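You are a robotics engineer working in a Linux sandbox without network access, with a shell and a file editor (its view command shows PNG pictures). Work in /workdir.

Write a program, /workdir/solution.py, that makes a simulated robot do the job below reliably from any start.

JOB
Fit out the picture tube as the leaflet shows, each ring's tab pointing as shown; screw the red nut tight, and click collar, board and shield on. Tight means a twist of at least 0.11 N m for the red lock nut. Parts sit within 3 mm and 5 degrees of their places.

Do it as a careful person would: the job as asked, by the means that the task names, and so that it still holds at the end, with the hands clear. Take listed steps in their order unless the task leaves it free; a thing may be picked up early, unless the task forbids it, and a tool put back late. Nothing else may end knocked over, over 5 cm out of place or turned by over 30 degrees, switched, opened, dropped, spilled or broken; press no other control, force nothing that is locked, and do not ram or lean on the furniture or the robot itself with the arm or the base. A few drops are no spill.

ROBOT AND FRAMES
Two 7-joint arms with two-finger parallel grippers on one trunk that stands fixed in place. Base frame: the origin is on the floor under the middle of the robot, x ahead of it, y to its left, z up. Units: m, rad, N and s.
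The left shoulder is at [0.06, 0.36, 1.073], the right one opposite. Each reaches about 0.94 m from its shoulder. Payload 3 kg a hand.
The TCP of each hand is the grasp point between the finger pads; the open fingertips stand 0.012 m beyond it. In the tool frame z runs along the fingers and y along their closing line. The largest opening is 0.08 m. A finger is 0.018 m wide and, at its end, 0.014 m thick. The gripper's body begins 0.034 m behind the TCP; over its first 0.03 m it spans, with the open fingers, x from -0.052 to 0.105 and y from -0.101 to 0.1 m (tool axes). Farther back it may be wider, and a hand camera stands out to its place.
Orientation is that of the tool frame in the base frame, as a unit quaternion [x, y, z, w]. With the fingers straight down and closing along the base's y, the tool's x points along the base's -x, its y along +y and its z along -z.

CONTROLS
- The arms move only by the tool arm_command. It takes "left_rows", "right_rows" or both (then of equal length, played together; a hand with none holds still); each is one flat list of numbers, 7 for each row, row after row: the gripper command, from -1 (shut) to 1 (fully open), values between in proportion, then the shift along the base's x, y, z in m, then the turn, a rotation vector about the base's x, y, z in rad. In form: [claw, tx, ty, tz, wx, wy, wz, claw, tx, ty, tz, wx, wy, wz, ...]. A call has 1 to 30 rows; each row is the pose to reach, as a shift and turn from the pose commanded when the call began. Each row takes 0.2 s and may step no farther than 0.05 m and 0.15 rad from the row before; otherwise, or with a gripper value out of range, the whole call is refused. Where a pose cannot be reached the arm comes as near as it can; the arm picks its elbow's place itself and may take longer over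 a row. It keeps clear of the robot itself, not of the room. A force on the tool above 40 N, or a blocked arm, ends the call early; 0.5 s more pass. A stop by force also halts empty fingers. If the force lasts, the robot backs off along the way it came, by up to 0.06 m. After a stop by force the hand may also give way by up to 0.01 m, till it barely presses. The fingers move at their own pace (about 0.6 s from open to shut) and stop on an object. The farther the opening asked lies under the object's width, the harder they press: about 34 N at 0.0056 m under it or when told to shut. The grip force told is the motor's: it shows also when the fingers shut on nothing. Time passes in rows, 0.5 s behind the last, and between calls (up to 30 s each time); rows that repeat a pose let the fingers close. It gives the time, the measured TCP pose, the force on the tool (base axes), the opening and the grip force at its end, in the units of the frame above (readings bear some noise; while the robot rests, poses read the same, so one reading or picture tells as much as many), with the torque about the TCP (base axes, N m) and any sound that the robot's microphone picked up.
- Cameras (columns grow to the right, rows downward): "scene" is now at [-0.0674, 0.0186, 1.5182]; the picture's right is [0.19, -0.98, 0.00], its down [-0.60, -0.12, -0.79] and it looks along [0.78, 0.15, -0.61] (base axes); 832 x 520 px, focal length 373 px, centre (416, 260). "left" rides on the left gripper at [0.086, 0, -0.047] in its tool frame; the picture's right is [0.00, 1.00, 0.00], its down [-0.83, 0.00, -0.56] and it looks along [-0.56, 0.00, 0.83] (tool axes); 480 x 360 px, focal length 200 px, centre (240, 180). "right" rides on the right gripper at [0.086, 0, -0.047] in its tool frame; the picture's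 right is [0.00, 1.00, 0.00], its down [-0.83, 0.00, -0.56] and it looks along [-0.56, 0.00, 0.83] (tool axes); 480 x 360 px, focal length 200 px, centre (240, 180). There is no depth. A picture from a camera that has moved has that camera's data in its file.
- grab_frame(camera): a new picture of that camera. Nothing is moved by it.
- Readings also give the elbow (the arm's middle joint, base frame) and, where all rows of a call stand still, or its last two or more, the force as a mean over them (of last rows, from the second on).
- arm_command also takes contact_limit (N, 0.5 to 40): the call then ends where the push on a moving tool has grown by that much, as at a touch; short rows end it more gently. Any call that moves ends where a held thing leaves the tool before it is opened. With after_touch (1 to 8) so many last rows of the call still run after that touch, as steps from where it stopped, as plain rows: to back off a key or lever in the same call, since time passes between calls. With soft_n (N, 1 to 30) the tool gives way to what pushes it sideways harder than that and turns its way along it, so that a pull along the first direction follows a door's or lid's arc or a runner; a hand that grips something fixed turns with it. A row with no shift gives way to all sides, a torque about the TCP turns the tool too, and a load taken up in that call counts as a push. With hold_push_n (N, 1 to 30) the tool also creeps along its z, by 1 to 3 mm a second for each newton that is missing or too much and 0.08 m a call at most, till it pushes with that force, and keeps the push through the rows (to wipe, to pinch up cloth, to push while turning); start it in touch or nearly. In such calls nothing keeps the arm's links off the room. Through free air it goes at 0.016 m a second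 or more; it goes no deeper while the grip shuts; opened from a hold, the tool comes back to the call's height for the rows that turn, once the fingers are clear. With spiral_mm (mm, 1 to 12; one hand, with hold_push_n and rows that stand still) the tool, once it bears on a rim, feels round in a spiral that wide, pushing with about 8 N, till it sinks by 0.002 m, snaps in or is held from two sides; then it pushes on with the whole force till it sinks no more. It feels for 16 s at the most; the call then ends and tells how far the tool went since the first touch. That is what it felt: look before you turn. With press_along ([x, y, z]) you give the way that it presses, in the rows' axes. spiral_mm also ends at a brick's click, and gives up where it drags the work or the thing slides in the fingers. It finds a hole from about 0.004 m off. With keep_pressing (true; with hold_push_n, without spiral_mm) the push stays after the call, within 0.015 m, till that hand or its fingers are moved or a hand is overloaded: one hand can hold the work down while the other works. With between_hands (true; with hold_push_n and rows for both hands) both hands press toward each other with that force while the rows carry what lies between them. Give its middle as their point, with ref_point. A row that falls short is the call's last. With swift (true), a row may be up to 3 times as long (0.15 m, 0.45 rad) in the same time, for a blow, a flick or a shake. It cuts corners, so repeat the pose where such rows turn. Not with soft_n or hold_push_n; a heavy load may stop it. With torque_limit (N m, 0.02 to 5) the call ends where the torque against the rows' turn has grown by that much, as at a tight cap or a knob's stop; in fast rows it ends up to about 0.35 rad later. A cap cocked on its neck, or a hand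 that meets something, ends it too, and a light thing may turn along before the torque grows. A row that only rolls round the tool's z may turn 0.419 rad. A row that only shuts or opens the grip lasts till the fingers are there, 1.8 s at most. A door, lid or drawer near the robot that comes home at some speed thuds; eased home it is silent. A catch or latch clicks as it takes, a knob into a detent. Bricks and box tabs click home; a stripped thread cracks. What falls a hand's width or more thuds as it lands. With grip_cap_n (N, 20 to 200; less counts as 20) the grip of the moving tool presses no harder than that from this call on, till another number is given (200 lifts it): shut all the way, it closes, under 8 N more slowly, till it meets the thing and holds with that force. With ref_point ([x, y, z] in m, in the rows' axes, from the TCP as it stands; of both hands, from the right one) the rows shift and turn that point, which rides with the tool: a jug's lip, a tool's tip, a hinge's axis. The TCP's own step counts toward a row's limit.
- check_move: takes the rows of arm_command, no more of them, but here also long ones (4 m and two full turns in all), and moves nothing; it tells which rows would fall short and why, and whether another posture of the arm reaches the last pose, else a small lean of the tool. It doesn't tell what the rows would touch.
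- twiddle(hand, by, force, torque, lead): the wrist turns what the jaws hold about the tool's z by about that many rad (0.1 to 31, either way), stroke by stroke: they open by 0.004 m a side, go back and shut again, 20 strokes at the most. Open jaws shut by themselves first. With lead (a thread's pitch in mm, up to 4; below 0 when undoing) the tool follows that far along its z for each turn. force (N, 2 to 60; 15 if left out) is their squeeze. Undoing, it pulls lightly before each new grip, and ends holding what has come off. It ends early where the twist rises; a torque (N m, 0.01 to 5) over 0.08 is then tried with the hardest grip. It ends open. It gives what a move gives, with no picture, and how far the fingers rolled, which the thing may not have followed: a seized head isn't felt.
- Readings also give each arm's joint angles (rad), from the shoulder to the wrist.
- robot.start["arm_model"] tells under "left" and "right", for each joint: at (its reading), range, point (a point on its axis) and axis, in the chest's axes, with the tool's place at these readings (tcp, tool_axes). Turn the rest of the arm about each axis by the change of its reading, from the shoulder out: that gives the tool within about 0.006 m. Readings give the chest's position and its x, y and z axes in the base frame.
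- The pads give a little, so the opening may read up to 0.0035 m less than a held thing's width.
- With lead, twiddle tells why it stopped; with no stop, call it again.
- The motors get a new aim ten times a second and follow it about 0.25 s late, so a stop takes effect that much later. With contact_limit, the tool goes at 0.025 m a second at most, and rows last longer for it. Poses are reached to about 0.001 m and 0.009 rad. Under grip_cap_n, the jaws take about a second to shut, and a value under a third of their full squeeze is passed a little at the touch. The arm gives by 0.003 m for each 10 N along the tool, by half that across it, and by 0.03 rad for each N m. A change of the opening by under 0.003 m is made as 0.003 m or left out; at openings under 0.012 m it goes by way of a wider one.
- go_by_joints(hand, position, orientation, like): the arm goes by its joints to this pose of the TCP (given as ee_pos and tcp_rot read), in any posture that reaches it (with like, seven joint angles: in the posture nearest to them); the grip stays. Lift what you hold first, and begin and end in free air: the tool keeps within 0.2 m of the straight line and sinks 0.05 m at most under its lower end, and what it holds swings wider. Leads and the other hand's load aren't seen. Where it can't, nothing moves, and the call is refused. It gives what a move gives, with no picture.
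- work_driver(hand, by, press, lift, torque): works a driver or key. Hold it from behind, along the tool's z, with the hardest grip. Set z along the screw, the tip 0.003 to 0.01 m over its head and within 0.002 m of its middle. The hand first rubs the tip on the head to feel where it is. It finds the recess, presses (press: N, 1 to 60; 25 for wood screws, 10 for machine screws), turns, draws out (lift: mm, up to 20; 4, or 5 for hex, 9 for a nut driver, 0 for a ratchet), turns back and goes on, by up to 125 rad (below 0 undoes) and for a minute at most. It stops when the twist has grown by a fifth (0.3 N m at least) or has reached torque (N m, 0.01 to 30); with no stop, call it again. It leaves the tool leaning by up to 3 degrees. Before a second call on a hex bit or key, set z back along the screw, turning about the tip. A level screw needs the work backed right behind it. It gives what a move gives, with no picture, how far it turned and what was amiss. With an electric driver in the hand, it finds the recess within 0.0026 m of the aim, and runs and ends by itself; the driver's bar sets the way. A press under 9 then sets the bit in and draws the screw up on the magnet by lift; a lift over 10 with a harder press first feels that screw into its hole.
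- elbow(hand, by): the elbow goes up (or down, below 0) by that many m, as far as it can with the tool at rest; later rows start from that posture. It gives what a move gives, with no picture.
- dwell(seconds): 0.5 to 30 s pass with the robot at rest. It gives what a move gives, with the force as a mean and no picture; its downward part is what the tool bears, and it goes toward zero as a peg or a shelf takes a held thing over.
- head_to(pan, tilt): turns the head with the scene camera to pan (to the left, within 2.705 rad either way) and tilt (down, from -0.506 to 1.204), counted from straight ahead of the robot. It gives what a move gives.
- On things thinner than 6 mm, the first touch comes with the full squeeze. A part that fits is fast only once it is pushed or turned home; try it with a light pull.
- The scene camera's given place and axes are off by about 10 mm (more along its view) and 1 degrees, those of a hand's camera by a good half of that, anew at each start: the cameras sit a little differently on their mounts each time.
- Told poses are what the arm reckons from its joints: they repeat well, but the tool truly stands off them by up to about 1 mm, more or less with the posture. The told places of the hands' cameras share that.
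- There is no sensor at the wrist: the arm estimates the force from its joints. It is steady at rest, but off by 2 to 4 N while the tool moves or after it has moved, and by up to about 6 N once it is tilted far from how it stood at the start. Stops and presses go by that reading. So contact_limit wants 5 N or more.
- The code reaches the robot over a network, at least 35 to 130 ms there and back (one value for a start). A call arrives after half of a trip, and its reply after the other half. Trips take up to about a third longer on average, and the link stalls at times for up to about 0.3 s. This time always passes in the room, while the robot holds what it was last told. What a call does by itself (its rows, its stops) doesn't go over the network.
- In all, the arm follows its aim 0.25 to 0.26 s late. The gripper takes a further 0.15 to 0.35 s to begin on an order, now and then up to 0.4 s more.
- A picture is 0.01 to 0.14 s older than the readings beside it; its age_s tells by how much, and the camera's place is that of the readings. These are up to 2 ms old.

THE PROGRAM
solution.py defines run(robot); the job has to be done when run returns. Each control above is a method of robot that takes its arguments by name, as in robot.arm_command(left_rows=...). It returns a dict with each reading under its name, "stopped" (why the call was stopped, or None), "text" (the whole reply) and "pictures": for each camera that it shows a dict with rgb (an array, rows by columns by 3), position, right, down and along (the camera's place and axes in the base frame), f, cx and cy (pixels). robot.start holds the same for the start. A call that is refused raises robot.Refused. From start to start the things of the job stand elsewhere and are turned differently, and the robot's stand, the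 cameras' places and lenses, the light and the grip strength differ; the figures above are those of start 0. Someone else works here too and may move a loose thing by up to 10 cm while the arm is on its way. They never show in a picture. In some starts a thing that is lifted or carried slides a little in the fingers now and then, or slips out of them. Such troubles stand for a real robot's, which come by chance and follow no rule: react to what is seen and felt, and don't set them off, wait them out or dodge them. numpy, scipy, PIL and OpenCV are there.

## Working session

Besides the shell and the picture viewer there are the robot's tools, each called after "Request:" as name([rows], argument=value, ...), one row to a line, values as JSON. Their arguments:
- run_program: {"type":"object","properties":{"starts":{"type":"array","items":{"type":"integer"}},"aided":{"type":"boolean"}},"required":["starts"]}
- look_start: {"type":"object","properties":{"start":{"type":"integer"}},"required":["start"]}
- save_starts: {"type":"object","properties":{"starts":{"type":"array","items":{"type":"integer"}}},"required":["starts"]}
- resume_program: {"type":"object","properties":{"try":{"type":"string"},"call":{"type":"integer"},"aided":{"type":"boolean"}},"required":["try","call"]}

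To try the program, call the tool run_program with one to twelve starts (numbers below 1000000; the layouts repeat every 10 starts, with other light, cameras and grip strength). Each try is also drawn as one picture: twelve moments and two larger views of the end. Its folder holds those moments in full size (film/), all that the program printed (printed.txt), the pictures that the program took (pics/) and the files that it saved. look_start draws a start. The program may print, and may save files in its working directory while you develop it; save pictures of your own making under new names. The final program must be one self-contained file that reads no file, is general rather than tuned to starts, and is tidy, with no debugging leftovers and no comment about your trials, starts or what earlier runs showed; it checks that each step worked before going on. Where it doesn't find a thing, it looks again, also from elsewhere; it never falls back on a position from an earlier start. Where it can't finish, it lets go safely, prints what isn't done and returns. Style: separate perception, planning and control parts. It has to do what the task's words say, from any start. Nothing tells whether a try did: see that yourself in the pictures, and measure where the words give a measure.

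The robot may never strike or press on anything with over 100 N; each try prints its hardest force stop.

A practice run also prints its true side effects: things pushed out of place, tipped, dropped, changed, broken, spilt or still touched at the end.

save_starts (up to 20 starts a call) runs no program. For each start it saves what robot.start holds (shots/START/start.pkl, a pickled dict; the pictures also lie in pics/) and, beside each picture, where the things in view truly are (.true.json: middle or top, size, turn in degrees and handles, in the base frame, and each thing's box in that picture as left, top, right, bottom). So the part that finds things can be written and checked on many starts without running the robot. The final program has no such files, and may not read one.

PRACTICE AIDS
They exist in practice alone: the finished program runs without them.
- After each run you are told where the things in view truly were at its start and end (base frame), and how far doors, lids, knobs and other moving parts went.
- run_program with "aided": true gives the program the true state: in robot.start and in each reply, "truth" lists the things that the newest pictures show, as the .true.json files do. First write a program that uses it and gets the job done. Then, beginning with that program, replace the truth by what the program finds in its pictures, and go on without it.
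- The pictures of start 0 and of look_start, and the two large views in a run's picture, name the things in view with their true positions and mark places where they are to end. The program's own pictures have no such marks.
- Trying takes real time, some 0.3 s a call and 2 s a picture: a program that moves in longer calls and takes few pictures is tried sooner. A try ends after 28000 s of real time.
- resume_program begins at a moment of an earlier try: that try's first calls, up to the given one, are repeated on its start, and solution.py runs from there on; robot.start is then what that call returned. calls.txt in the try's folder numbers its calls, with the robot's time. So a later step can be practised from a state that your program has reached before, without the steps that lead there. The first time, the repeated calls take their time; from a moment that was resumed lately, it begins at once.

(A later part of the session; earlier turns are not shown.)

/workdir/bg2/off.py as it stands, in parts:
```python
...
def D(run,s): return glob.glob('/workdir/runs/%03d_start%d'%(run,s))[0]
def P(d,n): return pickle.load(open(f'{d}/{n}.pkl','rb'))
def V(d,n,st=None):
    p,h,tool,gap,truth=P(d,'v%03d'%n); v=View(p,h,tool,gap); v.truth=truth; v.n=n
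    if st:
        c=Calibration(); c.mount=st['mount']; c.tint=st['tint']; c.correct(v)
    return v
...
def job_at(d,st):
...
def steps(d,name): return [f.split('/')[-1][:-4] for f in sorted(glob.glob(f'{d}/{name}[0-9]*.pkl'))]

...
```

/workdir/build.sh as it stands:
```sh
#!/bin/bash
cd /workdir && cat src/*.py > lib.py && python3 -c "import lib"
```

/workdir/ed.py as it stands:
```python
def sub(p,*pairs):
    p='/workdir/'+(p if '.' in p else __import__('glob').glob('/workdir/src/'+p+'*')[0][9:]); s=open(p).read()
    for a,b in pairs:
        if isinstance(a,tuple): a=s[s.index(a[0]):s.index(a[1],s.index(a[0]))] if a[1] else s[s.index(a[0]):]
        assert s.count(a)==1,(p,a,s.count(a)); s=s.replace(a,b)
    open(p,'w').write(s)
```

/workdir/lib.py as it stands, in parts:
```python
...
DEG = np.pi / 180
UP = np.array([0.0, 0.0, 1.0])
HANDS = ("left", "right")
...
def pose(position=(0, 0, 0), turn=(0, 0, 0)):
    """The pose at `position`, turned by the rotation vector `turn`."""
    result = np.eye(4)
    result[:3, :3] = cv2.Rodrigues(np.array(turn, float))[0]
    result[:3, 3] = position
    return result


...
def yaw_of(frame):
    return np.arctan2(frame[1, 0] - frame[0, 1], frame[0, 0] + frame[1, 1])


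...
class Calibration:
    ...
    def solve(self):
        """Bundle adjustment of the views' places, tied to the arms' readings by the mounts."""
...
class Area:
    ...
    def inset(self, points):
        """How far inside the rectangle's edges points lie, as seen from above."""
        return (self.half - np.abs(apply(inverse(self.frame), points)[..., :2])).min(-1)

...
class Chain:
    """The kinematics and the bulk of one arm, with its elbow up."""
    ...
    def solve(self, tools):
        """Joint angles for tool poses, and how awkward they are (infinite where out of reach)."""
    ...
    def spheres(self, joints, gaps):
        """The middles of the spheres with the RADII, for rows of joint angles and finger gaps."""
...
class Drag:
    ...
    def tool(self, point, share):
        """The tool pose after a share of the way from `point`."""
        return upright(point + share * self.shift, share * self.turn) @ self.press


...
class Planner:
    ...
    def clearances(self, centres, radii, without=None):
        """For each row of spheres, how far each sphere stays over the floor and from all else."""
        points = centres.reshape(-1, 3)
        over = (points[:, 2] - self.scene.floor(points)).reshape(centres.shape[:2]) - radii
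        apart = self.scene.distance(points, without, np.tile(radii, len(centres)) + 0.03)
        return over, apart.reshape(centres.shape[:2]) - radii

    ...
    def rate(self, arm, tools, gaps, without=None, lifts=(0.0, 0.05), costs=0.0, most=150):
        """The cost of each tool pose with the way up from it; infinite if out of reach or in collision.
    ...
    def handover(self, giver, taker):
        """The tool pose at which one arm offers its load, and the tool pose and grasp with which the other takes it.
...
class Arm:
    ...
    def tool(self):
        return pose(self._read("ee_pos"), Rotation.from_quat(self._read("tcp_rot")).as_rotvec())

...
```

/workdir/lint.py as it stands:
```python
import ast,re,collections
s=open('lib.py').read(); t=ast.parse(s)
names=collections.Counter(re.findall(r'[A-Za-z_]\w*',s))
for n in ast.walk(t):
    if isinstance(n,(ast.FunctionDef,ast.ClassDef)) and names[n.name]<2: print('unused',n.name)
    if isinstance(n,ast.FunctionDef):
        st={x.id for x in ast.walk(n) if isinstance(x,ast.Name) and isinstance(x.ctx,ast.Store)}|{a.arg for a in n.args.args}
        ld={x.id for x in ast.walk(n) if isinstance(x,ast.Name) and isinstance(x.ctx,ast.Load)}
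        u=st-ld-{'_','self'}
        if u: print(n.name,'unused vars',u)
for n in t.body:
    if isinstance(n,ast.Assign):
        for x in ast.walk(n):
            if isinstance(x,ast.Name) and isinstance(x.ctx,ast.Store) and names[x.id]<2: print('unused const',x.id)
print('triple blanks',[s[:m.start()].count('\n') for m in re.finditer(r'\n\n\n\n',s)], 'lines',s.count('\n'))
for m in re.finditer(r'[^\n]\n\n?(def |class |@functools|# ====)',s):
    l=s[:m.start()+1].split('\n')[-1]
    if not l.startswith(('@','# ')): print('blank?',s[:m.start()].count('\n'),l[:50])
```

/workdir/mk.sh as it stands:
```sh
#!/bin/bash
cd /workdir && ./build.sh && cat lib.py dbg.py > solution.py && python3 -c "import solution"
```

Request:
resume_program(try="037_start6", call=392, aided=true)

```text
start 6: the program ran to its end; ended at 1070 s after 157 calls; force stops 0; side effects: none; picture: runs/045_start6/film.png
truly, at the start (base frame, m): picture tube middle [0.652, 0.15, 0.968], turned -85.0 degrees; blue degaussing coil middle [0.667, 0.397, 0.865], turned -177.0 degrees; deflection yoke middle [0.65, 0.467, 0.905], turned -4.0 degrees; purple magnet ring middle [0.648, -0.038, 0.878], turned -88.0 degrees; white spacer middle [0.723, -0.035, 0.878], turned -88.0 degrees; green magnet ring middle [0.65, -0.104, 0.878], turned -88.0 degrees; white spacer middle [0.725, -0.102, 0.878], turned -88.0 degrees; yellow magnet ring middle [0.652, -0.171, 0.878], turned -88.0 degrees; white spacer middle [0.728, -0.168, 0.878], turned -88.0 degrees; red lock nut middle [0.73, -0.235, 0.88], turned 2.0 degrees; steel neck collar middle [0.662, -0.237, 0.88], turned 2.0 degrees; brown neck board middle [0.856, 0.479, 0.879], turned -51.0 degrees; tin shield middle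 [0.568, -0.141, 0.872], turned 14.0 degrees; ring board middle [0.671, -0.137, 0.869], turned -88.0 degrees; leaflet middle [0.89, -0.053, 0.993], turned -89.0 degrees; yoke rest middle [0.86, 0.335, 0.87], turned -90.0 degrees
truly, at the end (base frame, m): picture tube middle [0.652, 0.15, 0.968], turned -85.0 degrees; blue degaussing coil middle [0.651, 0.15, 0.887], turned -84.0 degrees; deflection yoke middle [0.651, 0.149, 0.999], turned -84.0 degrees; purple magnet ring middle [0.651, 0.157, 1.006], turned -174.0 degrees; white spacer middle [0.652, 0.149, 1.027], turned -80.0 degrees; green magnet ring middle [0.644, 0.148, 1.015], turned -83.0 degrees; yellow magnet ring middle [0.653, 0.142, 1.023], turned 5.0 degrees; red lock nut middle [0.652, 0.149, 1.034], turned -41.0 degrees; steel neck collar middle [0.652, 0.15, 1.044], turned -179.0 degrees; brown neck board middle [0.856, 0.479, 0.879], turned -51.0 degrees; tin shield middle [0.568, -0.141, 0.872], turned 14.0 degrees
truly, parts that move: small spray bottle trigger turns from 0 (shut) to 20 (open) degrees: -0 at the start, -0 to -0 on the way, -0 at the end; right door of the cupboard turns from 0 (shut) to 110 (open) degrees: 0 at the start, 0 to 0 on the way, 0 at the end
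828 turn_over: the left arm did not get through (stopped in row 2 (left hand): the arm was blocked (hand on something outside
944 turn_over: the right arm did not get through (stopped in row 10 (right hand): the arm was blocked; the commanded pose is 
1016 attempt: the collar does not click
1063 attempt: the collar does not click
Traceback (most recent call last):
  File "solution.py", line 2969, in run
    do(9)
    ~~^^^
  File "solution.py", line 2963, in do
    if t: raise t
          ^^^^^^^
  File "solution.py", line 2808, in persist
    return step(part)
  File "solution.py", line 2921, in g
    try: return f(self, *a)
                ~^^^^^^^^^^
  File "solution.py", line 2784, in attempt
    raise Failed(f"the {part.kind.name} does not click")
<run_path>.Failed: the collar does not click
```

```bash
cd /workdir; cut -c1-260 runs/045_start6/log.txt | head -70; grep -n "blocked" -r runs/045_start6/calls.txt | head; cat src/50_kinematics.py
```

```text
   0 c0   ATTEMPT collar
   0 c0    APPROACH collar
 774 c4     confirm v2 collar [654.3, 27.9, 859.8] y0 t0 ERR [ 0.3 -0.1  0.3] yaw 0 tilt 180 | 0.62/0.66 0.65/0.68 0.62/0.66 0.65/0.68
 774 c4    TAKE collar right yaw 90 lean -10 cost 1.6 goal [0.651, 0.15, 1.04]
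 782 c9       r arm_com {'contact_limit': 6} [654.8, 25.5, 874.0] F [0.5, 0.0, -0.4] gap 0.0452 J3 0.173 ['stopped in row 11 (right hand): TOUCH']
 788 c14    held_pose v3 collar [654.3, 28.9, 907.9] y0 t1 ERR [0.3 0.8 0.4] yaw 0 tilt 180 d[ 0.1  0.1 -0.3 -0.1 -0.5  0. ] | 0.50/0.78 0.50/0.73
 788 c14   LINE_UP
 791 c16    held_pose v4 collar [650.9, 150.3, 1086.2] y-34 t1 ERR [0.9 0.3 0.7] yaw 0 tilt 179 d[ 0.2 -0.  -0.1  0.   0.4 -0. ] | 0.50/0.74 0.50/0.73
 791 c16    track_tube v4 [651.2, 149.7, 860.0] y-175 t0 ERR [ 0.4 -0.4 -0. ] yaw 0 tilt 0 | 0.66/0.72
 795 c19   PUT_ON
 799 c20      r arm_com {'contact_limit': 6} [650.5, 147.6, 1055.3] F [-0.2, -0.5, 0.8] gap 0.0304 J3 0.122 ['stopped in row 16 (right hand): TOUCH']
 801 c21      r arm_com {'hold_push_n': 29} [650.6, 147.6, 1055.2] F [-1.2, -3.1, 28.4] gap 0.0302 J3 0.126 []
 804 c23   TURN_OVER
 827 c31      l arm_com {} [693.5, -42.5, 1075.8] F [0.3, 1.2, 0.9] gap 0.0452 J3 -0.3 ['the left wrist leant on something, up to 11 N']
 828 c32      l arm_com {} [695.8, -44.8, 1076.2] F [-0.8, 1.8, -0.1] gap 0.0452 J3 -0.297 ['the left wrist leant on something, up to 34 N', 'stopped in row 2 (left hand): the arm was blocked (hand on something outside)']
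 828 c32    FAILED the left arm did not get through (stopped in row 2 (left hand): the arm was blocked (hand on something outside); the commanded pose is now the measured one)
 828 c32  RECOVER
 831 c33     l arm_com {'contact_limit': 15} [695.8, -44.4, 1115.1] F [0.1, 2.2, -0.2] gap 0.0452 J3 -0.297 ['the left wrist leant on something, up to 8 N']
 834 c34     r arm_com {'contact_limit': 15} [679.6, -159.8, 1099.4] F [0.8, -0.2, -3.8] gap 0.0304 J3 -0.176 []
 834 c34   SET_DOWN
 861 c41    held_pose v5 collar [548.4, -49.7, 890.9] y116 t0 ERR [-0.6  1.3  0.4] yaw 0 tilt 180 d[ 0.2  0.1 -0.   0.  -0.3 -0. ] | 0.50/0.70 0.50/0.70
 864 c43      r arm_com {'contact_limit': 6} [551.0, -49.5, 875.0] F [1.1, -1.5, -0.5] gap 0.0302 J3 0.082 ['stopped in row 9 (right hand): TOUCH']
 868 c46  ATTEMPT collar
 868 c46   APPROACH collar
 886 c54    confirm v7 collar [549.8, -51.2, 860.5] y116 t0 ERR [ 0.8 -0.2  1. ] yaw 0 tilt 180 | 0.60/0.78 0.65/0.76 0.60/0.78 0.64/0.76
 886 c54   TAKE collar left yaw 90 lean 0 cost 0.9 goal [0.652, 0.15, 1.04]
 892 c58      l arm_com {'contact_limit': 6} [549.7, -51.4, 875.5] F [-0.7, -0.7, 0.0] gap 0.0452 J3 -0.01 []
 897 c62    held_pose v8 collar [549.9, -51.5, 907.3] y116 t0 ERR [0.9 0.5 0.8] yaw 0 tilt 180 d[-0.3  0.1  0.1 -0.2 -0.1  0. ] | 0.50/0.66 0.50/0.66
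 897 c62   LINE_UP
 902 c64    held_pose v9 collar [652.8, 149.9, 1086.9] y125 t0 ERR [ 0.8 -0.1  0.4] yaw 0 tilt 180 d[-0.1  0.   0.1 -0.1  0.1 -0. ] | 0.50/0.77 0.50/0.76
 902 c64    track_tube v9 [651.5, 149.2, 860.0] y-175 t0 ERR [ 0.7 -0.8 -0. ] yaw 0 tilt 0 | 0.59/0.77
 905 c67   PUT_ON
 907 c68      l arm_com {'contact_limit': 6} [651.7, 149.3, 1079.1] F [0.1, -0.6, -0.5] gap 0.0302 J3 -0.175 ['stopped in row 8 (left hand): TOUCH']
 908 c69      l arm_com {'contact_limit': 6} [651.5, 149.6, 1078.9] F [0.0, -0.7, -0.3] gap 0.0302 J3 -0.173 ['stopped in row 2 (left hand): TOUCH']
 912 c70      l arm_com {'hold_push_n': 15, 'spiral_mm': 4} [651.9, 149.7, 1055.5] F [-0.6, -0.7, 0.8] gap 0.0302 J3 -0.166 ['the left tool went since the first touch: [0.0, 0.0001, -0.023]', 'stopped in row 10 (left hand): it sank and bears again, or is held 
 914 c71      l arm_com {'hold_push_n': 29} [652.0, 149.7, 1055.2] F [-7.9, 2.6, 29.7] gap 0.0302 J3 -0.162 []
 917 c73   TURN_OVER
 944 c80      r arm_com {} [674.7, -261.5, 1141.1] F [-0.9, -0.1, -3.7] gap 0.0452 J3 -0.387 ['the right wrist leant on something, up to 41 N', 'stopped in row 10 (right hand): the arm was blocked']
 944 c80    FAILED the right arm did not get through (stopped in row 10 (right hand): the arm was blocked; the commanded pose is now the measured one)
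 944 c80  RECOVER
 946 c81     l arm_com {'contact_limit': 15} [679.2, -160.5, 1179.8] F [0.1, 0.3, -0.7] gap 0.0302 J3 -0.115 ['the right wrist leant on something, up to 9 N']
 946 c81   SET_DOWN
 952 c82       r arm_com {} [534.1, -264.7, 1185.1] F [-0.1, 0.4, -2.8] gap 0.0452 J3 -0.279 ['the right wrist leant on something, up to 7 N']
 968 c87    held_pose v10 collar [644.1, 319.5, 890.9] y156 t1 ERR [1.1 0.6 0.4] yaw 0 tilt 179 d[-0.5 -0.  -0.2  0.2 -0.8 -0. ] | 0.50/0.66 0.50/0.67
 972 c89      l arm_com {'contact_limit': 6} [644.0, 320.3, 875.2] F [-1.2, 0.0, 0.4] gap 0.0302 J3 -0.304 ['stopped in row 9 (left hand): TOUCH']
 976 c92  ATTEMPT collar
 976 c92   APPROACH collar
 981 c97    confirm v12 collar [644.3, 319.8, 860.6] y155 t0 | 0.80/0.80 0.79/0.79 0.81/0.80 0.81/0.79
 981 c97   TAKE collar left yaw 150 lean 0 cost 0.5 goal [0.652, 0.149, 1.04]
 986 c100     l arm_com {'contact_limit': 6} [644.2, 319.7, 875.5] F [-2.1, -0.6, 0.6] gap 0.045 J3 0.009 []
 990 c104   held_pose v13 collar [644.4, 320.3, 907.9] y155 t0 ERR [0.4 0.3 0.4] yaw 0 tilt 180 d[ 0.   0.   0.  -0.   0.1  0. ] | 0.50/0.71 0.50/0.71
 990 c104  LINE_UP
 994 c106   held_pose v14 collar [652.3, 149.3, 1086.1] y165 t0 ERR [ 0.3  0.4 -0.4] yaw 0 tilt 180 d[-0.3  0.   0.1 -0.1 -0.2  0. ] | 0.50/0.76 0.50/0.77
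 994 c106   track_tube v14 [651.5, 149.6, 860.0] y-175 t0 ERR [ 0.7 -0.4 -0. ] yaw 0 tilt 0 | 0.68/0.75
 996 c108  PUT_ON
1000 c109     l arm_com {'contact_limit': 6} [651.8, 149.6, 1055.1] F [-0.9, 0.3, -0.1] gap 0.0299 J3 0.131 ['stopped in row 15 (left hand): TOUCH']
1002 c110     l arm_com {'hold_push_n': 29} [651.9, 149.5, 1055.0] F [-6.3, 1.5, 28.7] gap 0.0299 J3 0.133 []
1003 c111  PRESS_HOME
1011 c117     l arm_com {'contact_limit': 6} [652.0, 149.6, 1061.1] F [-1.2, -0.9, 0.2] gap 0.0239 J3 0.134 ['stopped in row 6 (left hand): TOUCH']
1014 c118     l arm_com {'hold_push_n': 30} [652.2, 149.6, 1060.9] F [-7.8, 2.2, 30.7] gap 0.0242 J3 0.134 []
1016 c120  FAILED the collar does not click
1016 c120 RECOVER
1019 c121    l arm_com {'contact_limit': 15} [652.1, 149.7, 1145.6] F [-0.8, -0.1, -1.3] gap 0.0239 J3 0.138 []
1019 c121 ATTEMPT collar
1019 c121  FIND collar
1019 c122   fitted_pose v15 collar [652.0, 149.7, 1040.3] y-175 t0 ERR [ 0.  -0.3  0.8] yaw 0 tilt 180 off[ 0.2  0.2  0.3 -0.1  0.2 -0. ] | 0.40/0.76 0.40/0.75 0.26/0.48 -0.06/0.18
1019 c122   track_tube v15 [651.6, 149.7, 860.0] y-175 t0 ERR [-0.2 -0.4 -0. ] yaw 0 tilt 0 | 0.69/0.77
1019 c122  APPROACH collar
1024 c126   confirm v17 collar [652.4, 149.8, 1039.9] y-174 t0 ERR [ 0.4 -0.2  0.4] yaw 0 tilt 180 | 0.50/0.82 0.50/0.82 0.50/0.79 0.50/0.79
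1024 c126  TAKE collar left yaw 120 lean 0 cost 0.6 goal [0.652, 0.15, 1.04]
# ======================================================================================
# Planning
# ======================================================================================

def hand_spheres():
    """Spheres that fill the hand and wrist: x, y, z, radius (tool frame) and the finger they ride on."""
    spheres = [(0, 0, z, radius, 0) for z, radius in ((-135, 52), (-170, 52), (-203, 60), (-237, 58))]
    spheres += [(87, 0, -49, 22, 0), (78, 0, -76, 18, 0), (50, 0, -90, 16, 0)]
    spheres += [(0, y, -122, 25, 0) for y in (68, -68)]
    spheres += [(-44, y, z, 9, 0) for y in (-11, 11) for z in (-52, -73)] + [(-30, 0, -56, 12, 0)]
    for y in np.linspace(-96, 96, 17):
        spheres += [(x, y, -40, 6, 0) for x in (-14, 0, 14)]
    for y in np.linspace(-86, 86, 9):
        spheres += [(x * side, y, z, 17, 0) for x, z in ((10, -58), (16, -83)) for side in (-1, 1)]
    for side in (-1, 1):
        spheres += [(x, side * y, z, 0, side) for x in (-9, 0, 9) for y in (0, 7, 14) for z in (FINGERTIP / MM, 3)]
        spheres += [(0, side * 10, -6, 10, side), (0, side * 14, -16, 12, side), (0, side * 15, -27, 12, side)]
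    return np.array(spheres) * [MM, MM, MM, MM, 1]


class Chain:
    """The kinematics and the bulk of one arm, with its elbow up."""

    HAND = hand_spheres()
    # Spheres of the forearm: how far back from the wrist, how far to the inner side, radius.
    FOREARM = np.array([(0, 0, 56), (0, 40, 56), (0, 76, 56), (45, 90, 42), (90, 85, 40), (135, 68, 42),
                        (180, 35, 55), (230, 0, 62), (290, 0, 62)]) * MM
    RADII = np.r_[HAND[:, 3], FOREARM[:, 2], 0.11]
    FREE = [0, 1, 3, 4, 5, 6]

    def __init__(self, model, chest):
        self.at, self.anchors = np.array(model["at"]), apply(chest, np.array(model["point"]))
        self.axes = unit(np.array(model["axis"])) @ chest[:3, :3].T
        self.tool = chest @ pose(model["tcp"], Rotation.from_matrix(np.transpose(model["tool_axes"])).as_rotvec())
        self.shoulder = self.anchors[0]
        self.inward = -np.sign(model["point"][0][1])
        self.low, self.high = np.array(model["range"]).T + [[0.2], [-0.2]]
        self.low[3], self.low[5] = 0.62, 0.3  # short of the stretched elbow and the straight wrist

    def forward(self, joints):
        """Tool poses, and points on and directions of the joint axes, for rows of joint angles."""
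        moved, anchors, axes = np.eye(4)[None], [], []
        for anchor, axis, angles in zip(self.anchors, self.axes, (joints - self.at).T):
            turn = np.tile(np.eye(4), (len(joints), 1, 1))
            turn[:, :3, :3] = Rotation.from_rotvec(np.outer(angles, axis)).as_matrix()
            turn[:, :3, 3] = anchor - turn[:, :3, :3] @ anchor
            moved = moved @ turn
            anchors.append(moved[:, :3, :3] @ anchor + moved[:, :3, 3])
            axes.append(moved[:, :3, :3] @ axis)
        return moved @ self.tool, np.stack(anchors, 1), np.stack(axes, 1)

    def bearing(self, points):
        return np.arctan2(points[..., 1] - self.shoulder[1], points[..., 0] - self.shoulder[0])

    def solve(self, tools):
        """Joint angles for tool poses, and how awkward they are (infinite where out of reach)."""
        joints = np.tile([0.0, 0.4, 0.0, 1.4, 0.0, 1.2, 0.0], (len(tools), 1))
        joints[:, 0] = self.bearing(tools[:, :3, 3] - 0.2 * tools[:, :3, 2]) * self.axes[0, 2]
        now, _, axes = self.forward(joints)
        roll = now[:, :3, :3].transpose(0, 2, 1) @ tools[:, :3, :3]
        joints[:, 6] = np.arctan2(roll[:, 1, 0] - roll[:, 0, 1], roll[:, 0, 0] + roll[:, 1, 1])
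        joints[:, 6] *= (axes[:, 6] * now[:, :3, 2]).sum(1)
        for _ in range(10):
            now, anchors, axes = self.forward(joints)
            turn = Rotation.from_matrix(tools[:, :3, :3] @ now[:, :3, :3].transpose(0, 2, 1)).as_rotvec()
            miss = np.c_[tools[:, :3, 3] - now[:, :3, 3], 0.3 * turn]
            slopes = np.dstack([np.cross(axes, now[:, None, :3, 3] - anchors), 0.3 * axes])[:, self.FREE]
            damped = slopes @ slopes.transpose(0, 2, 1) + 2e-5 * np.eye(6)
            step = np.linalg.solve(damped, slopes @ miss[..., None])[..., 0]
            joints[:, self.FREE] += step / np.maximum(np.abs(step).max(1, keepdims=True) / 0.6, 1)
            joints[:, 3] = np.maximum(joints[:, 3], self.low[3] - 0.05)
        middle = (self.low[6] + self.high[6]) / 2
        joints[:, 6] = middle + wrap(joints[:, 6] - middle)
        room = np.minimum(joints - self.low, self.high - joints)
        strain = (np.maximum(1 - room / 0.45, 0) ** 2).sum(1)
        return joints, np.where((norm(miss) < MM) & (room.min(1) > 0), strain, np.inf)

    def spheres(self, joints, gaps):
        """The middles of the spheres with the RADII, for rows of joint angles and finger gaps."""
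        tools, anchors, axes = self.forward(joints)
        outward = np.outer(self.HAND[:, 4], (0, 1, 0))
        hand = self.HAND[:, :3] + np.multiply.outer(np.broadcast_to(gaps, len(joints)) / 2, outward)
        hand = hand @ tools[:, :3, :3].transpose(0, 2, 1) + tools[:, None, :3, 3]
        back = axes[:, 4] * np.sign((axes[:, 4] * (anchors[:, 3] - anchors[:, 4])).sum(1, keepdims=True))
        forearm = anchors[:, None, 4] + self.FOREARM[:, :2] @ np.stack([back, self.inward * axes[:, 5]], 1)
        return np.concatenate([hand, forearm, anchors[:, None, 3]], 1)
```

View /workdir/runs/045_start6/film.png

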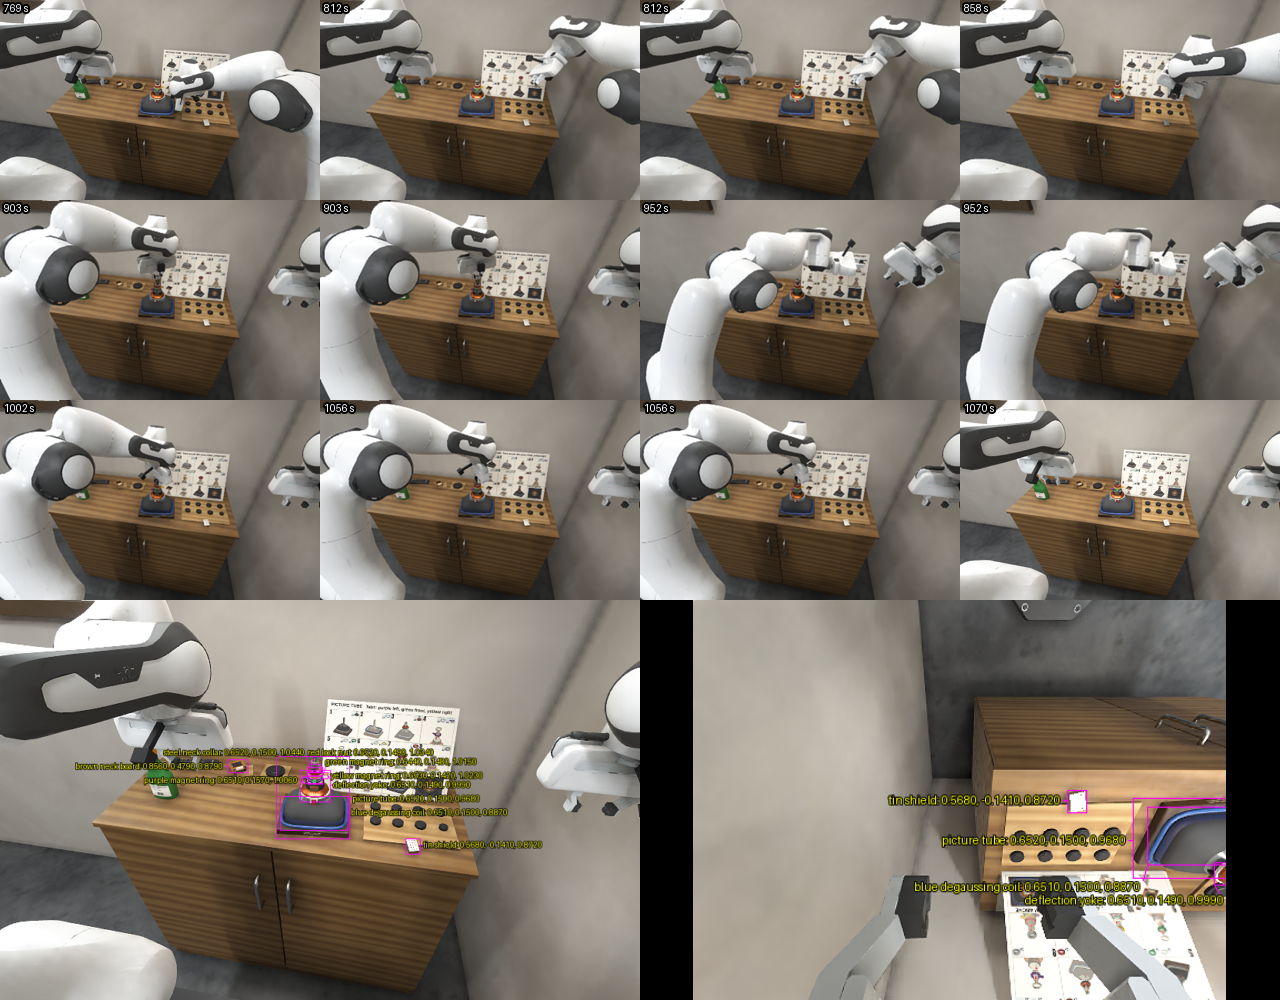

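```bash
cd /workdir; cat > /tmp/t1.py <<'E'
from off import *
d=D(45,6)
import shutil,os
for n in ('start','room'):
    if not os.path.exists(f'{d}/{n}.pkl') or n=='start': pass
d0=D(37,6)
for name,gi in (('held_pose004',1),('held_pose009',0)):
    st,(ix,g,n)=P(d,name); j=job_at(d0,st); sc=j.scene
    giver,taker=j.arms[gi],j.arms[1-gi]; giver.load=sc.parts[9]; giver.grip=g
    offer,catch,grasp=j.planner.handover(giver,taker)
    print('table',sc.table.frame[:3,3],sc.table.half,yaw_of(sc.table.frame)/DEG)
    for a,t in ((giver,offer),(taker,catch),(taker,catch@pose(-0.1*UP))):
        q,s=a.chain.solve(t[None]); c=a.chain.spheres(q,0.045); over,apart=j.planner.clearances(c,Chain.RADII,giver.load)
        k=apart[0].argmin()
        print(a.hand,t[:3,3],t[:3,2],q[0],s,'apart',apart.min(),k,len(Chain.HAND),c[0,k],Chain.RADII[k])
E
python3 - < /tmp/t1.py
```

```text
table [0.74 0.25 0.86] [0.24 0.56] -0.49999999999999434
right [ 0.68 -0.16  1.06] [0. 1. 0.] [-0.01  0.47  0.    1.84  1.56  1.58  1.62] [0.18] apart 0.06114937865866309 152 143 [ 0.28 -0.36  1.32] 0.11
left [ 0.68 -0.14  1.06] [-0.12 -0.99 -0.12] [ 0.47  0.71  0.    1.4   1.66  1.21 -2.89] [0.] apart 0.016036361493358083 3 143 [0.71 0.09 1.09] 0.058
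left [ 0.69 -0.04  1.07] [-0.12 -0.99 -0.12] [ 0.32  0.61  0.    1.54  1.58  1.34 -2.92] [0.] apart 0.003297681485511829 8 143 [0.66 0.09 1.04] 0.025
table [0.74 0.25 0.86] [0.24 0.56] -0.49999999999999434
left [ 0.68 -0.16  1.14] [ 0. -1.  0.] [0.52 0.61 0.   1.43 1.83 1.11 1.04] [0.] apart 0.04044008270586429 3 143 [0.68 0.08 1.14] 0.058
right [ 0.68 -0.18  1.14] [0. 1. 0.] [-0.05  0.35  0.    1.83  1.55  1.61 -0.61] [0.] apart 0.054631080503022 152 143 [ 0.25 -0.37  1.34] 0.11
right [ 0.68 -0.28  1.14] [0. 1. 0.] [-0.23  0.39  0.    1.77  1.45  1.76 -0.6 ] [0.] apart -0.037045685971993154 3 143 [ 0.68 -0.52  1.14] 0.058
```

```bash
cd /workdir; cat > /tmp/e1.py <<'E'
from ed import sub
sub('54', ('''        costs = 8 * (offers[:, 2, 3] - level) + 60 * np.maximum(0.12 - self.scene.table.inset(offers[:, :3, 3]), 0)
        costs = self.rate(giver, offers, giver.gap, part, costs=costs, most=len(offers))
        ratings = np.array([self.rate(taker, offers @ upturned @ grasp.tool, grasp.opening, part,
                                      costs=costs + grasp.cost) for grasp in grasps])
''','''
        def with_run_up(arm, tools, costs):
            for back in (0.0, 0.06, 0.13):
                costs = self.rate(arm, tools @ pose(-back * UP), 0.06, part, (-0.03, 0.0), costs, most=len(tools))
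            return costs
        edge = np.maximum(0.12 - self.scene.table.inset(offers[:, :3, 3]), 0)
        costs = with_run_up(giver, offers, 8 * (offers[:, 2, 3] - level) + 60 * edge)
        ratings = np.array([with_run_up(taker, offers @ upturned @ grasp.tool, costs + grasp.cost) for grasp in grasps])
'''),
("level + np.array([0.2, 0.28, 0.36]))","level + np.array([0.24, 0.31, 0.38]))"))
E
python3 - < /tmp/e1.py; ./build.sh; python3 lint.py
cat > /tmp/t1.py <<'E'
from off import *
import time
d=D(45,6); d0=D(37,6)
runs=[(35,80),(35,81),(36,82),(35,83),(35,84),(35,85),(36,86),(35,87),(35,88),(36,89)]
for r in runs:
  d=D(*r)
  for name in steps(d,'held_pose'):
    st,(ix,g,n)=P(d,name)
    if ix not in (9,11): continue
    v=V(d,n)
    if v.tool[2,3]<1.05: continue
    j=job_at(d,st); sc=j.scene
    gi=HANDS.index(v.hand)
    giver,taker=j.arms[gi],j.arms[1-gi]; giver.load=sc.parts[ix]; giver.grip=g
    t0=time.time()
    try: offer,catch,grasp=j.planner.handover(giver,taker)
    except Failed as e: print(r,ix,e); continue
    out=[]
    for a,t in ((giver,offer),(giver,offer@pose(-0.1*UP)),(taker,catch),(taker,catch@pose(-0.1*UP))):
        q,s=a.chain.solve(t[None]); c=a.chain.spheres(q,0.045); over,apart=j.planner.clearances(c,Chain.RADII,giver.load)
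        out.append(apart.min()*1000)
    print(r,ix,giver.hand,offer[:3,3],np.array(out),'%.0fs'%(time.time()-t0))
E
python3 - < /tmp/t1.py
```

```text
edges unused vars {'eye'}
triple blanks [] lines 2854
(35, 80) 9 left [0.68 0.08 1.17] [35.65 35.5  30.15 88.44] 2s
(35, 80) 11 left [0.68 0.   1.24] [92.47 92.32 81.83 78.07] 1s
(35, 81) 9 left [0.68 0.   1.17] [35.91 35.82 59.75 80.35] 1s
(35, 81) 11 right [0.68 0.16 1.17] [23.81 32.27 30.47 36.81] 1s
(36, 82) 9 left [ 0.68 -0.08  1.17] [35.73 35.57 88.52 57.74] 2s
(36, 82) 11 left [0.68 0.08 1.17] [30.24 30.09 33.41 52.49] 1s
(35, 83) 9 right [ 0.68 -0.16  1.17] [59.68 83.   36.12 36.07] 2s
(35, 83) 11 right [0.68 0.08 1.17] [27.69 30.9  30.92 65.58] 2s
(35, 84) 9 right [ 0.68 -0.08  1.17] [91.85 59.36 36.7  37.03] 2s
(35, 84) 11 left [0.68 0.   1.24] [49.59 49.5  99.36 78.36] 1s
(35, 85) 9 left [0.68 0.08 1.17] [35.77 35.82 33.5  80.96] 2s
(35, 85) 11 left [0.68 0.   1.24] [ 92.44  92.48 104.15  78.04] 1s
(36, 86) 9 right [0.68 0.08 1.17] [33.26 47.59 35.08 42.19] 1s
(36, 86) 11 right [ 0.68 -0.08  1.17] [81.5  58.19 30.   34.17] 1s
(35, 87) 9 right [ 0.68 -0.24  1.24] [ 76.79  38.97  87.76 100.16] 2s
(35, 87) 11 right [ 0.68 -0.24  1.24] [93.04 38.97 33.14 50.93] 1s
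(35, 88) 9 right [0.68 0.08 1.17] [30.62 57.6  31.71 30.11] 2s
(35, 88) 11 left [0.68 0.   1.24] [49.6  49.47 99.88 77.36] 1s
(36, 89) 9 left [0.68 0.   1.17] [35.73 35.63 59.89 83.23] 1s
(36, 89) 11 left [0.68 0.   1.24] [92.43 92.33 85.81 77.16] 1s
```

```bash
cd /workdir; python3 mkres.py 37 6 held_pose100 '
c=parts[9]; c.frame=upright(np.array([654.1,27.6,860.5])*MM,0); c.lost=False; c.turnovers=2
job.arms[0].parked=True
do(9)
print("clicked", job.link.fast)
do(10)
s=parts[11]; s.turnovers=3
plan=job.approach(s, job.planner.next_move)
job.take(s, plan)
job.turn_over(plan.arm)
s.lost=True; s.views=[]
do(11)
print("clicked", job.link.fast)
'
```

```text
(no output)
```

Request:
resume_program(try="037_start6", call=392, aided=true)

```text
start 6: the program ran to its end; ended at 1551 s after 445 calls; force stops 0; side effects: none; picture: runs/046_start6/film.png
truly, at the start (base frame, m): picture tube middle [0.652, 0.15, 0.968], turned -85.0 degrees; blue degaussing coil middle [0.667, 0.397, 0.865], turned -177.0 degrees; deflection yoke middle [0.65, 0.467, 0.905], turned -4.0 degrees; purple magnet ring middle [0.648, -0.038, 0.878], turned -88.0 degrees; white spacer middle [0.723, -0.035, 0.878], turned -88.0 degrees; green magnet ring middle [0.65, -0.104, 0.878], turned -88.0 degrees; white spacer middle [0.725, -0.102, 0.878], turned -88.0 degrees; yellow magnet ring middle [0.652, -0.171, 0.878], turned -88.0 degrees; white spacer middle [0.728, -0.168, 0.878], turned -88.0 degrees; red lock nut middle [0.73, -0.235, 0.88], turned 2.0 degrees; steel neck collar middle [0.662, -0.237, 0.88], turned 2.0 degrees; brown neck board middle [0.856, 0.479, 0.879], turned -51.0 degrees; tin shield middle [0.568, -0.141, 0.872], turned 14.0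 degrees; ring board middle [0.671, -0.137, 0.869], turned -88.0 degrees; leaflet middle [0.89, -0.053, 0.993], turned -89.0 degrees; yoke rest middle [0.86, 0.335, 0.87], turned -90.0 degrees
truly, at the end (base frame, m): picture tube middle [0.652, 0.15, 0.968], turned -85.0 degrees; blue degaussing coil middle [0.651, 0.15, 0.887], turned -84.0 degrees; deflection yoke middle [0.651, 0.149, 0.999], turned -84.0 degrees; purple magnet ring middle [0.651, 0.157, 1.006], turned -174.0 degrees; white spacer middle [0.651, 0.149, 1.027], turned -80.0 degrees; green magnet ring middle [0.644, 0.149, 1.015], turned -83.0 degrees; yellow magnet ring middle [0.653, 0.142, 1.023], turned 5.0 degrees; red lock nut middle [0.651, 0.149, 1.034], turned -41.0 degrees; steel neck collar middle [0.652, 0.15, 1.045], turned -68.0 degrees; brown neck board middle [0.652, 0.15, 1.076], turned -84.0 degrees; tin shield middle [0.658, 0.15, 1.091], turned 95.0 degrees
truly, parts that move: small spray bottle trigger turns from 0 (shut) to 20 (open) degrees: -0 at the start, -0 to -0 on the way, -0 at the end; right door of the cupboard turns from 0 (shut) to 110 (open) degrees: 0 at the start, 0 to 0 on the way, 0 at the end
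clicked True
1239 attempt: the shield does not click
1334 approach: the shield does not show clearly enough to be taken
1434 approach: the shield does not show clearly enough to be taken
1540 approach: the shield does not show clearly enough to be taken
    do(11)
    ~~^^^^
  File "solution.py", line 2967, in do
    if t: raise t
          ^^^^^^^
  File "solution.py", line 2812, in persist
    return step(part)
  File "solution.py", line 2925, in g
    try: return f(self, *a)
                ~^^^^^^^^^^
  File "solution.py", line 2785, in attempt
    arm = self.work_on(part)
  File "solution.py", line 2775, in work_on
    return self.bring(part)
           ~~~~~~~~~~^^^^^^
  File "solution.py", line 2686, in bring
    plan = self.bring_near(part)
  File "solution.py", line 2614, in bring_near
    plan = self.approach(part, self.planner.next_move)
  File "solution.py", line 2925, in g
    try: return f(self, *a)
                ~^^^^^^^^^^
  File "solution.py", line 2459, in approach
    raise Failed(f"the {part.kind.name} does not show clearly enough to be taken")
<run_path>.Failed: the shield does not show clearly enough to be taken
```

```bash
cd /workdir; grep -v "TOUCH" runs/046_start6/log.txt | cut -c1-210 | head -100
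```

```text
   0 c0   ATTEMPT collar
   0 c0    APPROACH collar
 775 c4     confirm v2 collar [654.3, 28.3, 859.6] y0 t0 ERR [0.3 0.3 0.1] yaw 0 tilt 180 | 0.67/0.74 0.60/0.67 0.67/0.74 0.62/0.67
 775 c4    TAKE collar right yaw 90 lean -10 cost 1.6 goal [0.651, 0.15, 1.04]
 786 c12    held_pose v3 collar [654.1, 28.3, 907.6] y0 t1 ERR [0.1 0.3 0.1] yaw 0 tilt 180 d[ 0.9  0.  -0.2 -0.1 -0.5  0. ] | 0.50/0.77 0.50/0.77
 786 c12   LINE_UP
 790 c14    held_pose v4 collar [650.8, 150.0, 1086.3] y-35 t0 ERR [0.8 0.  0.8] yaw 0 tilt 179 d[ 0.2 -0.  -0.1  0.   0.2 -0. ] | 0.50/0.74 0.50/0.76
 790 c14    track_tube v4 [651.3, 149.6, 860.0] y-175 t0 ERR [ 0.5 -0.4 -0. ] yaw 0 tilt 0 | 0.66/0.73
 793 c17   PUT_ON
 800 c20      r arm_com {'hold_push_n': 29} [651.3, 148.5, 1055.1] F [-3.8, -4.2, 29.0] gap 0.0304 J3 0.126 []
 803 c22   TURN_OVER
 823 c33      l arm_com {'contact_limit': 8} [677.9, 98.9, 1169.7] F [-1.2, 1.3, 0.2] gap 0.0452 J3 0.133 []
 828 c36    SET_DOWN
 844 c42     held_pose v5 collar [675.4, 328.9, 891.9] y-65 t1 ERR [ 0.4 -0.1  0.4] yaw 0 tilt 1 d[-0.9 -0.  -0.7  0.3 -0.5 -0. ] | 0.50/0.88 0.50/0.87
 851 c47   APPROACH collar
 855 c51    confirm v7 collar [674.9, 330.2, 860.7] y-64 t0 ERR [-0.1  0.2  1.2] yaw 0 tilt 0 | 0.86/0.93 0.89/0.93 0.86/0.93 0.89/0.93
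 855 c51   TAKE collar left yaw 15 lean 0 cost 0.5 goal [0.652, 0.15, 1.04]
 861 c56      l arm_com {'contact_limit': 6} [674.2, 330.7, 875.1] F [-1.3, 0.4, 1.5] gap 0.0455 J3 0.099 []
 866 c60    held_pose v8 collar [674.7, 330.9, 908.0] y-65 t0 ERR [-0.3  0.9  0.5] yaw 0 tilt 0 d[ 0.6  0.   0.3 -0.   0.   0. ] | 0.50/0.91 0.50/0.91
 866 c60   LINE_UP
 869 c62    held_pose v9 collar [652.1, 149.7, 1086.5] y-55 t0 ERR [0.1 0.7 1. ] yaw 0 tilt 0 d[-0.3  0.1  0.1  0.   0.   0. ] | 0.50/0.87 0.50/0.89
 869 c62    track_tube v9 [651.7, 149.8, 860.0] y-175 t0 ERR [ 0.9 -0.2 -0. ] yaw 0 tilt 0 | 0.67/0.75
 872 c65   PUT_ON
 879 c67      l arm_com {'hold_push_n': 29} [651.0, 150.4, 1055.4] F [-7.9, 3.3, 27.7] gap 0.0302 J3 0.223 ['heard: snap']
 883 c70  ATTEMPT board
 883 c70   APPROACH board
 890 c75    confirm v11 board [856.5, 478.8, 867.4] y-141 t1 ERR [ 0.6 -0.  -0.4] yaw -0 tilt 0 | 0.71/0.82 0.74/0.84 0.70/0.82 0.74/0.84
 890 c75   TAKE board left yaw 180 lean -18 cost 3.6 goal [0.652, 0.15, 1.065]
 901 c83    held_pose v12 board [857.2, 478.8, 915.5] y-142 t1 ERR [ 1.2  1.  -0.2] yaw 0 tilt 1 d[-0.3 -0.  -0.3  0.6 -0.3  0.3] | 0.58/0.92 0.59/0.93
 901 c83   LINE_UP
 906 c85    held_pose v13 board [652.3, 149.9, 1086.7] y-174 t0 ERR [ 1.3  0.  -0. ] yaw -0 tilt 0 d[-0.3 -0.   0.1  0.2 -0.1 -0.3] | 0.44/0.90 0.43/0.89
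 906 c85    track_tube v13 [651.6, 149.9, 860.0] y-175 t0 ERR [ 0.8 -0.2 -0. ] yaw 0 tilt 0 | 0.56/0.64
 907 c86   PUT_ON
 912 c88      l arm_com {'hold_push_n': 29} [651.9, 150.1, 1080.7] F [3.8, 0.7, 28.0] gap 0.0551 J3 -0.042 ['heard: snap']
 916 c91  APPROACH shield
 928 c98   confirm v15 shield [568.8, -140.1, 865.9] y104 t14 ERR [-0.8  0.7  0.5] yaw -0 tilt 15 | 0.49/0.34 0.64/0.91 0.49/0.36 0.69/0.64
 928 c98  TAKE shield right yaw 90 lean -18 cost 6.6 goal [0.658, 0.15, 1.08]
 940 c108  held_pose v16 shield [568.1, -138.8, 913.2] y103 t15 ERR [-1.7  1.1 -0.2] yaw -2 tilt 15 d[ 0.3  0.1 -0.1 -0.5  1.   0.7] | 0.34/0.93 0.31/0.95
 940 c108 TURN_OVER
 963 c117    l arm_com {'contact_limit': 8} [676.6, -62.3, 1173.7] F [-0.3, 1.1, 0.0] gap 0.052 J3 -0.19 []
 968 c120  SET_DOWN
 978 c125   held_pose v17 shield [549.9, -80.8, 891.5] y163 t0 ERR [-0.1  0.2  0.3] yaw 0 tilt 179 dNONE | -0.02/0.25 0.31/0.23
 986 c130 ATTEMPT shield
 986 c130  FIND shield
 998 c137   find_things v19 tube [652, 150, 860]; shield [548, -81, 862]; ring board [672, -137, 859]; yoke rest [860, 335, 859]; board rest [848, 448, 859] | 0.49/0.36 0.51/0.59 0.62/0.96 0.66/0.95 0.52/0.53 0
 998 c137  APPROACH shield
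1012 c145   confirm v21 shield [548.9, -80.6, 860.4] y162 t0 ERR [-0.1  0.4  0.2] yaw -1 tilt 180 | 0.79/0.90 0.74/0.92 0.72/0.92 0.70/0.93
1012 c145  TAKE shield left yaw 180 lean 0 cost 1.4 goal [0.658, 0.15, 1.08]
1019 c150     l arm_com {'contact_limit': 6} [548.7, -80.6, 876.5] F [-0.5, 0.2, 0.2] gap 0.052 J3 -0.077 []
1023 c154   held_pose v22 shield [548.6, -80.7, 907.7] y162 t0 ERR [-0.4  0.3  0.5] yaw -1 tilt 180 dNONE | 0.03/0.38 0.11/0.37
1023 c154  LINE_UP
1029 c156   held_pose v23 shield [657.6, 150.3, 1099.9] y-174 t0 ERR [-0.4  0.3  0.7] yaw -0 tilt 180 dNONE | 0.05/0.32 0.15/0.27
1029 c156   track_tube v23 [651.2, 149.8, 860.0] y-175 t0 ERR [ 0.4 -0.3 -0. ] yaw 0 tilt 0 | 0.68/0.75
1031 c157  PUT_ON
1036 c160     l arm_com {'hold_push_n': 29} [657.7, 150.2, 1100.1] F [-6.5, 1.8, 29.1] gap 0.0369 J3 -0.227 []
1039 c162  TURN_OVER
1055 c171     r arm_com {'contact_limit': 8} [680.7, -18.8, 1239.4] F [-0.2, -1.9, -2.2] gap 0.0413 J3 0.298 []
1060 c174   SET_DOWN
1070 c178    held_pose v24 shield [549.9, -80.1, 891.1] y-84 t1 ERR [ 1.9 -0.1 -1.1] yaw -0 tilt 1 d[-0.3  0.2 -0.3 -0.1 -0.4  0.3] | 0.80/0.96 0.79/0.99
1078 c183  APPROACH shield
1092 c190   confirm v26 shield [547.8, -81.9, 860.3] y-84 t2 ERR [-0.   0.1  0.1] yaw 0 tilt 0 | 0.43/0.66 0.40/0.93 0.38/0.88 0.40/0.94
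1092 c190  TAKE shield left yaw 270 lean 0 cost 2.9 goal [0.658, 0.15, 1.08]
1096 c193     l arm_com {'contact_limit': 6} [548.3, -82.0, 876.4] F [0.0, -0.4, -0.5] gap 0.0421 J3 -0.021 []
1100 c197   held_pose v27 shield [548.3, -82.3, 907.9] y-84 t0 ERR [ 1.3 -0.3  0.7] yaw 0 tilt 0 d[ 0.2 -0.   0.2  0.1  1.6 -0. ] | 0.73/0.97 0.73/0.98
1100 c197  LINE_UP
1108 c199   held_pose v28 shield [657.7, 150.5, 1100.0] y5 t0 ERR [0.7 0.6 0.8] yaw 0 tilt 0 d[-0.2 -0.   0.1  0.1  0.   0. ] | 0.76/1.00 0.75/1.00
1108 c199   track_tube v28 [651.7, 149.7, 860.0] y-174 t0 ERR [ 0.9 -0.4 -0. ] yaw 1 tilt 0 | 0.73/0.78
1111 c201  PUT_ON
1117 c204     l arm_com {'hold_push_n': 29} [658.5, 151.3, 1099.2] F [-4.6, 0.7, 28.7] gap 0.0273 J3 -0.265 []
1119 c206  TURN_OVER
1138 c216     r arm_com {'contact_limit': 8} [680.2, -18.2, 1240.0] F [0.4, -1.3, -2.8] gap 0.0512 J3 0.143 []
1143 c219   SET_DOWN
1153 c223    held_pose v29 shield [549.6, -80.9, 890.7] y5 t0 ERR [1.5 0.1 0.5] yaw -1 tilt 178 dNONE | 0.03/0.27 0.20/0.39
1161 c228  APPROACH shield
1174 c235   confirm v31 shield [554.0, -82.7, 854.2] y10 t21 ERR [ 2.6 -1.5 -6.5] yaw 5 tilt 180 | 0.44/0.11 0.56/0.59 0.44/0.33 0.59/0.61
1184 c241   confirm v33 shield [548.2, -80.3, 861.0] y6 t0 ERR [-0.8  0.7  0.8] yaw 1 tilt 180 | 0.67/0.93 0.67/0.94 0.67/0.93 0.66/0.94
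1189 c245   confirm v35 shield [548.2, -80.4, 860.9] y6 t0 ERR [-0.8  0.6  0.7] yaw 1 tilt 180 | 0.68/0.95 0.68/0.96 0.68/0.94 0.68/0.95
1189 c245  TAKE shield left yaw 0 lean 18 cost 5.2 goal [0.658, 0.15, 1.08]
1194 c248     l arm_com {'contact_limit': 6} [551.5, -79.8, 878.8] F [-1.6, -0.7, 0.6] gap 0.0512 J3 -0.024 []
1198 c252   held_pose v36 shield [547.6, -80.6, 908.5] y6 t0 ERR [-0.4 -0.6  1.3] yaw -0 tilt 180 dNONE | 0.00/0.05 0.15/0.20
1198 c252  LINE_UP
1204 c254   held_pose v37 shield [657.2, 149.8, 1100.2] y6 t0 ERR [-0.7 -0.2  1. ] yaw 1 tilt 180 dNONE | 0.00/0.35 0.12/0.18
1204 c254   track_tube v37 [651.2, 149.7, 860.0] y-175 t0 ERR [-0.6 -0.3 -0. ] yaw 0 tilt 0 | 0.65/0.72
1207 c257  PUT_ON
1213 c260     l arm_com {'hold_push_n': 29} [661.3, 150.2, 1102.1] F [-5.3, 0.9, 29.6] gap 0.0369 J3 -0.216 []
1215 c262  LINE_UP
1216 c264   held_pose v38 shield [657.0, 150.3, 1099.9] y6 t0 ERR [-0.9  0.3  0.7] yaw -0 tilt 179 dNONE | 0.01/0.35 0.16/0.18
1216 c264   track_tube v38 [650.9, 150.0, 860.0] y-175 t0 ERR [-0.9 -0.1 -0. ] yaw 0 tilt 0 | 0.66/0.72
1219 c266  PUT_ON
1225 c269     l arm_com {'hold_push_n': 29} [660.6, 149.9, 1101.9] F [-4.9, 1.8, 27.7] gap 0.0369 J3 -0.201 []
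1226 c270  PRESS_HOME
1236 c277     l arm_com {'hold_push_n': 30} [653.4, 149.0, 1106.6] F [-3.3, 0.3, 30.1] gap 0.0 J3 -0.194 []
1239 c279  FAILED the shield does not click
1239 c279 RECOVER
1242 c280    l arm_com {'contact_limit': 15} [653.4, 148.7, 1192.8] F [-0.4, 0.3, -0.4] gap 0.0 J3 -0.182 []
1242 c280 ATTEMPT shield
1242 c280  FIND shield
1242 c281   fitted_pose v39 shield [657.4, 149.6, 1084.2] y5 t1 ERR [-0.7 -0.4  0. ] yaw 0 tilt 180 off[ 0.1 -0.8  4.5  0.1 -0.6 -0.3] | 0.59/0.89 0.63/0.90 0.63/0.90 0.53/0.44
1242 c281   track_tube v39 [651.0, 149.7, 860.0] y-175 t0 ERR [-0.8 -0.4 -0. ] yaw 0 tilt 0 | 0.69/0.80
1245 c283   fitted_pose v40 shield [657.9, 149.5, 1083.4] y4 t0 ERR [-0.1 -0.5 -0.8] yaw -1 tilt 180 off[ 0.5 -0.7  3.7 -0.4 -0.3 -0.9] | 0.59/0.83 0.60/0.81 0.61/0.80 0.52/0.47
```

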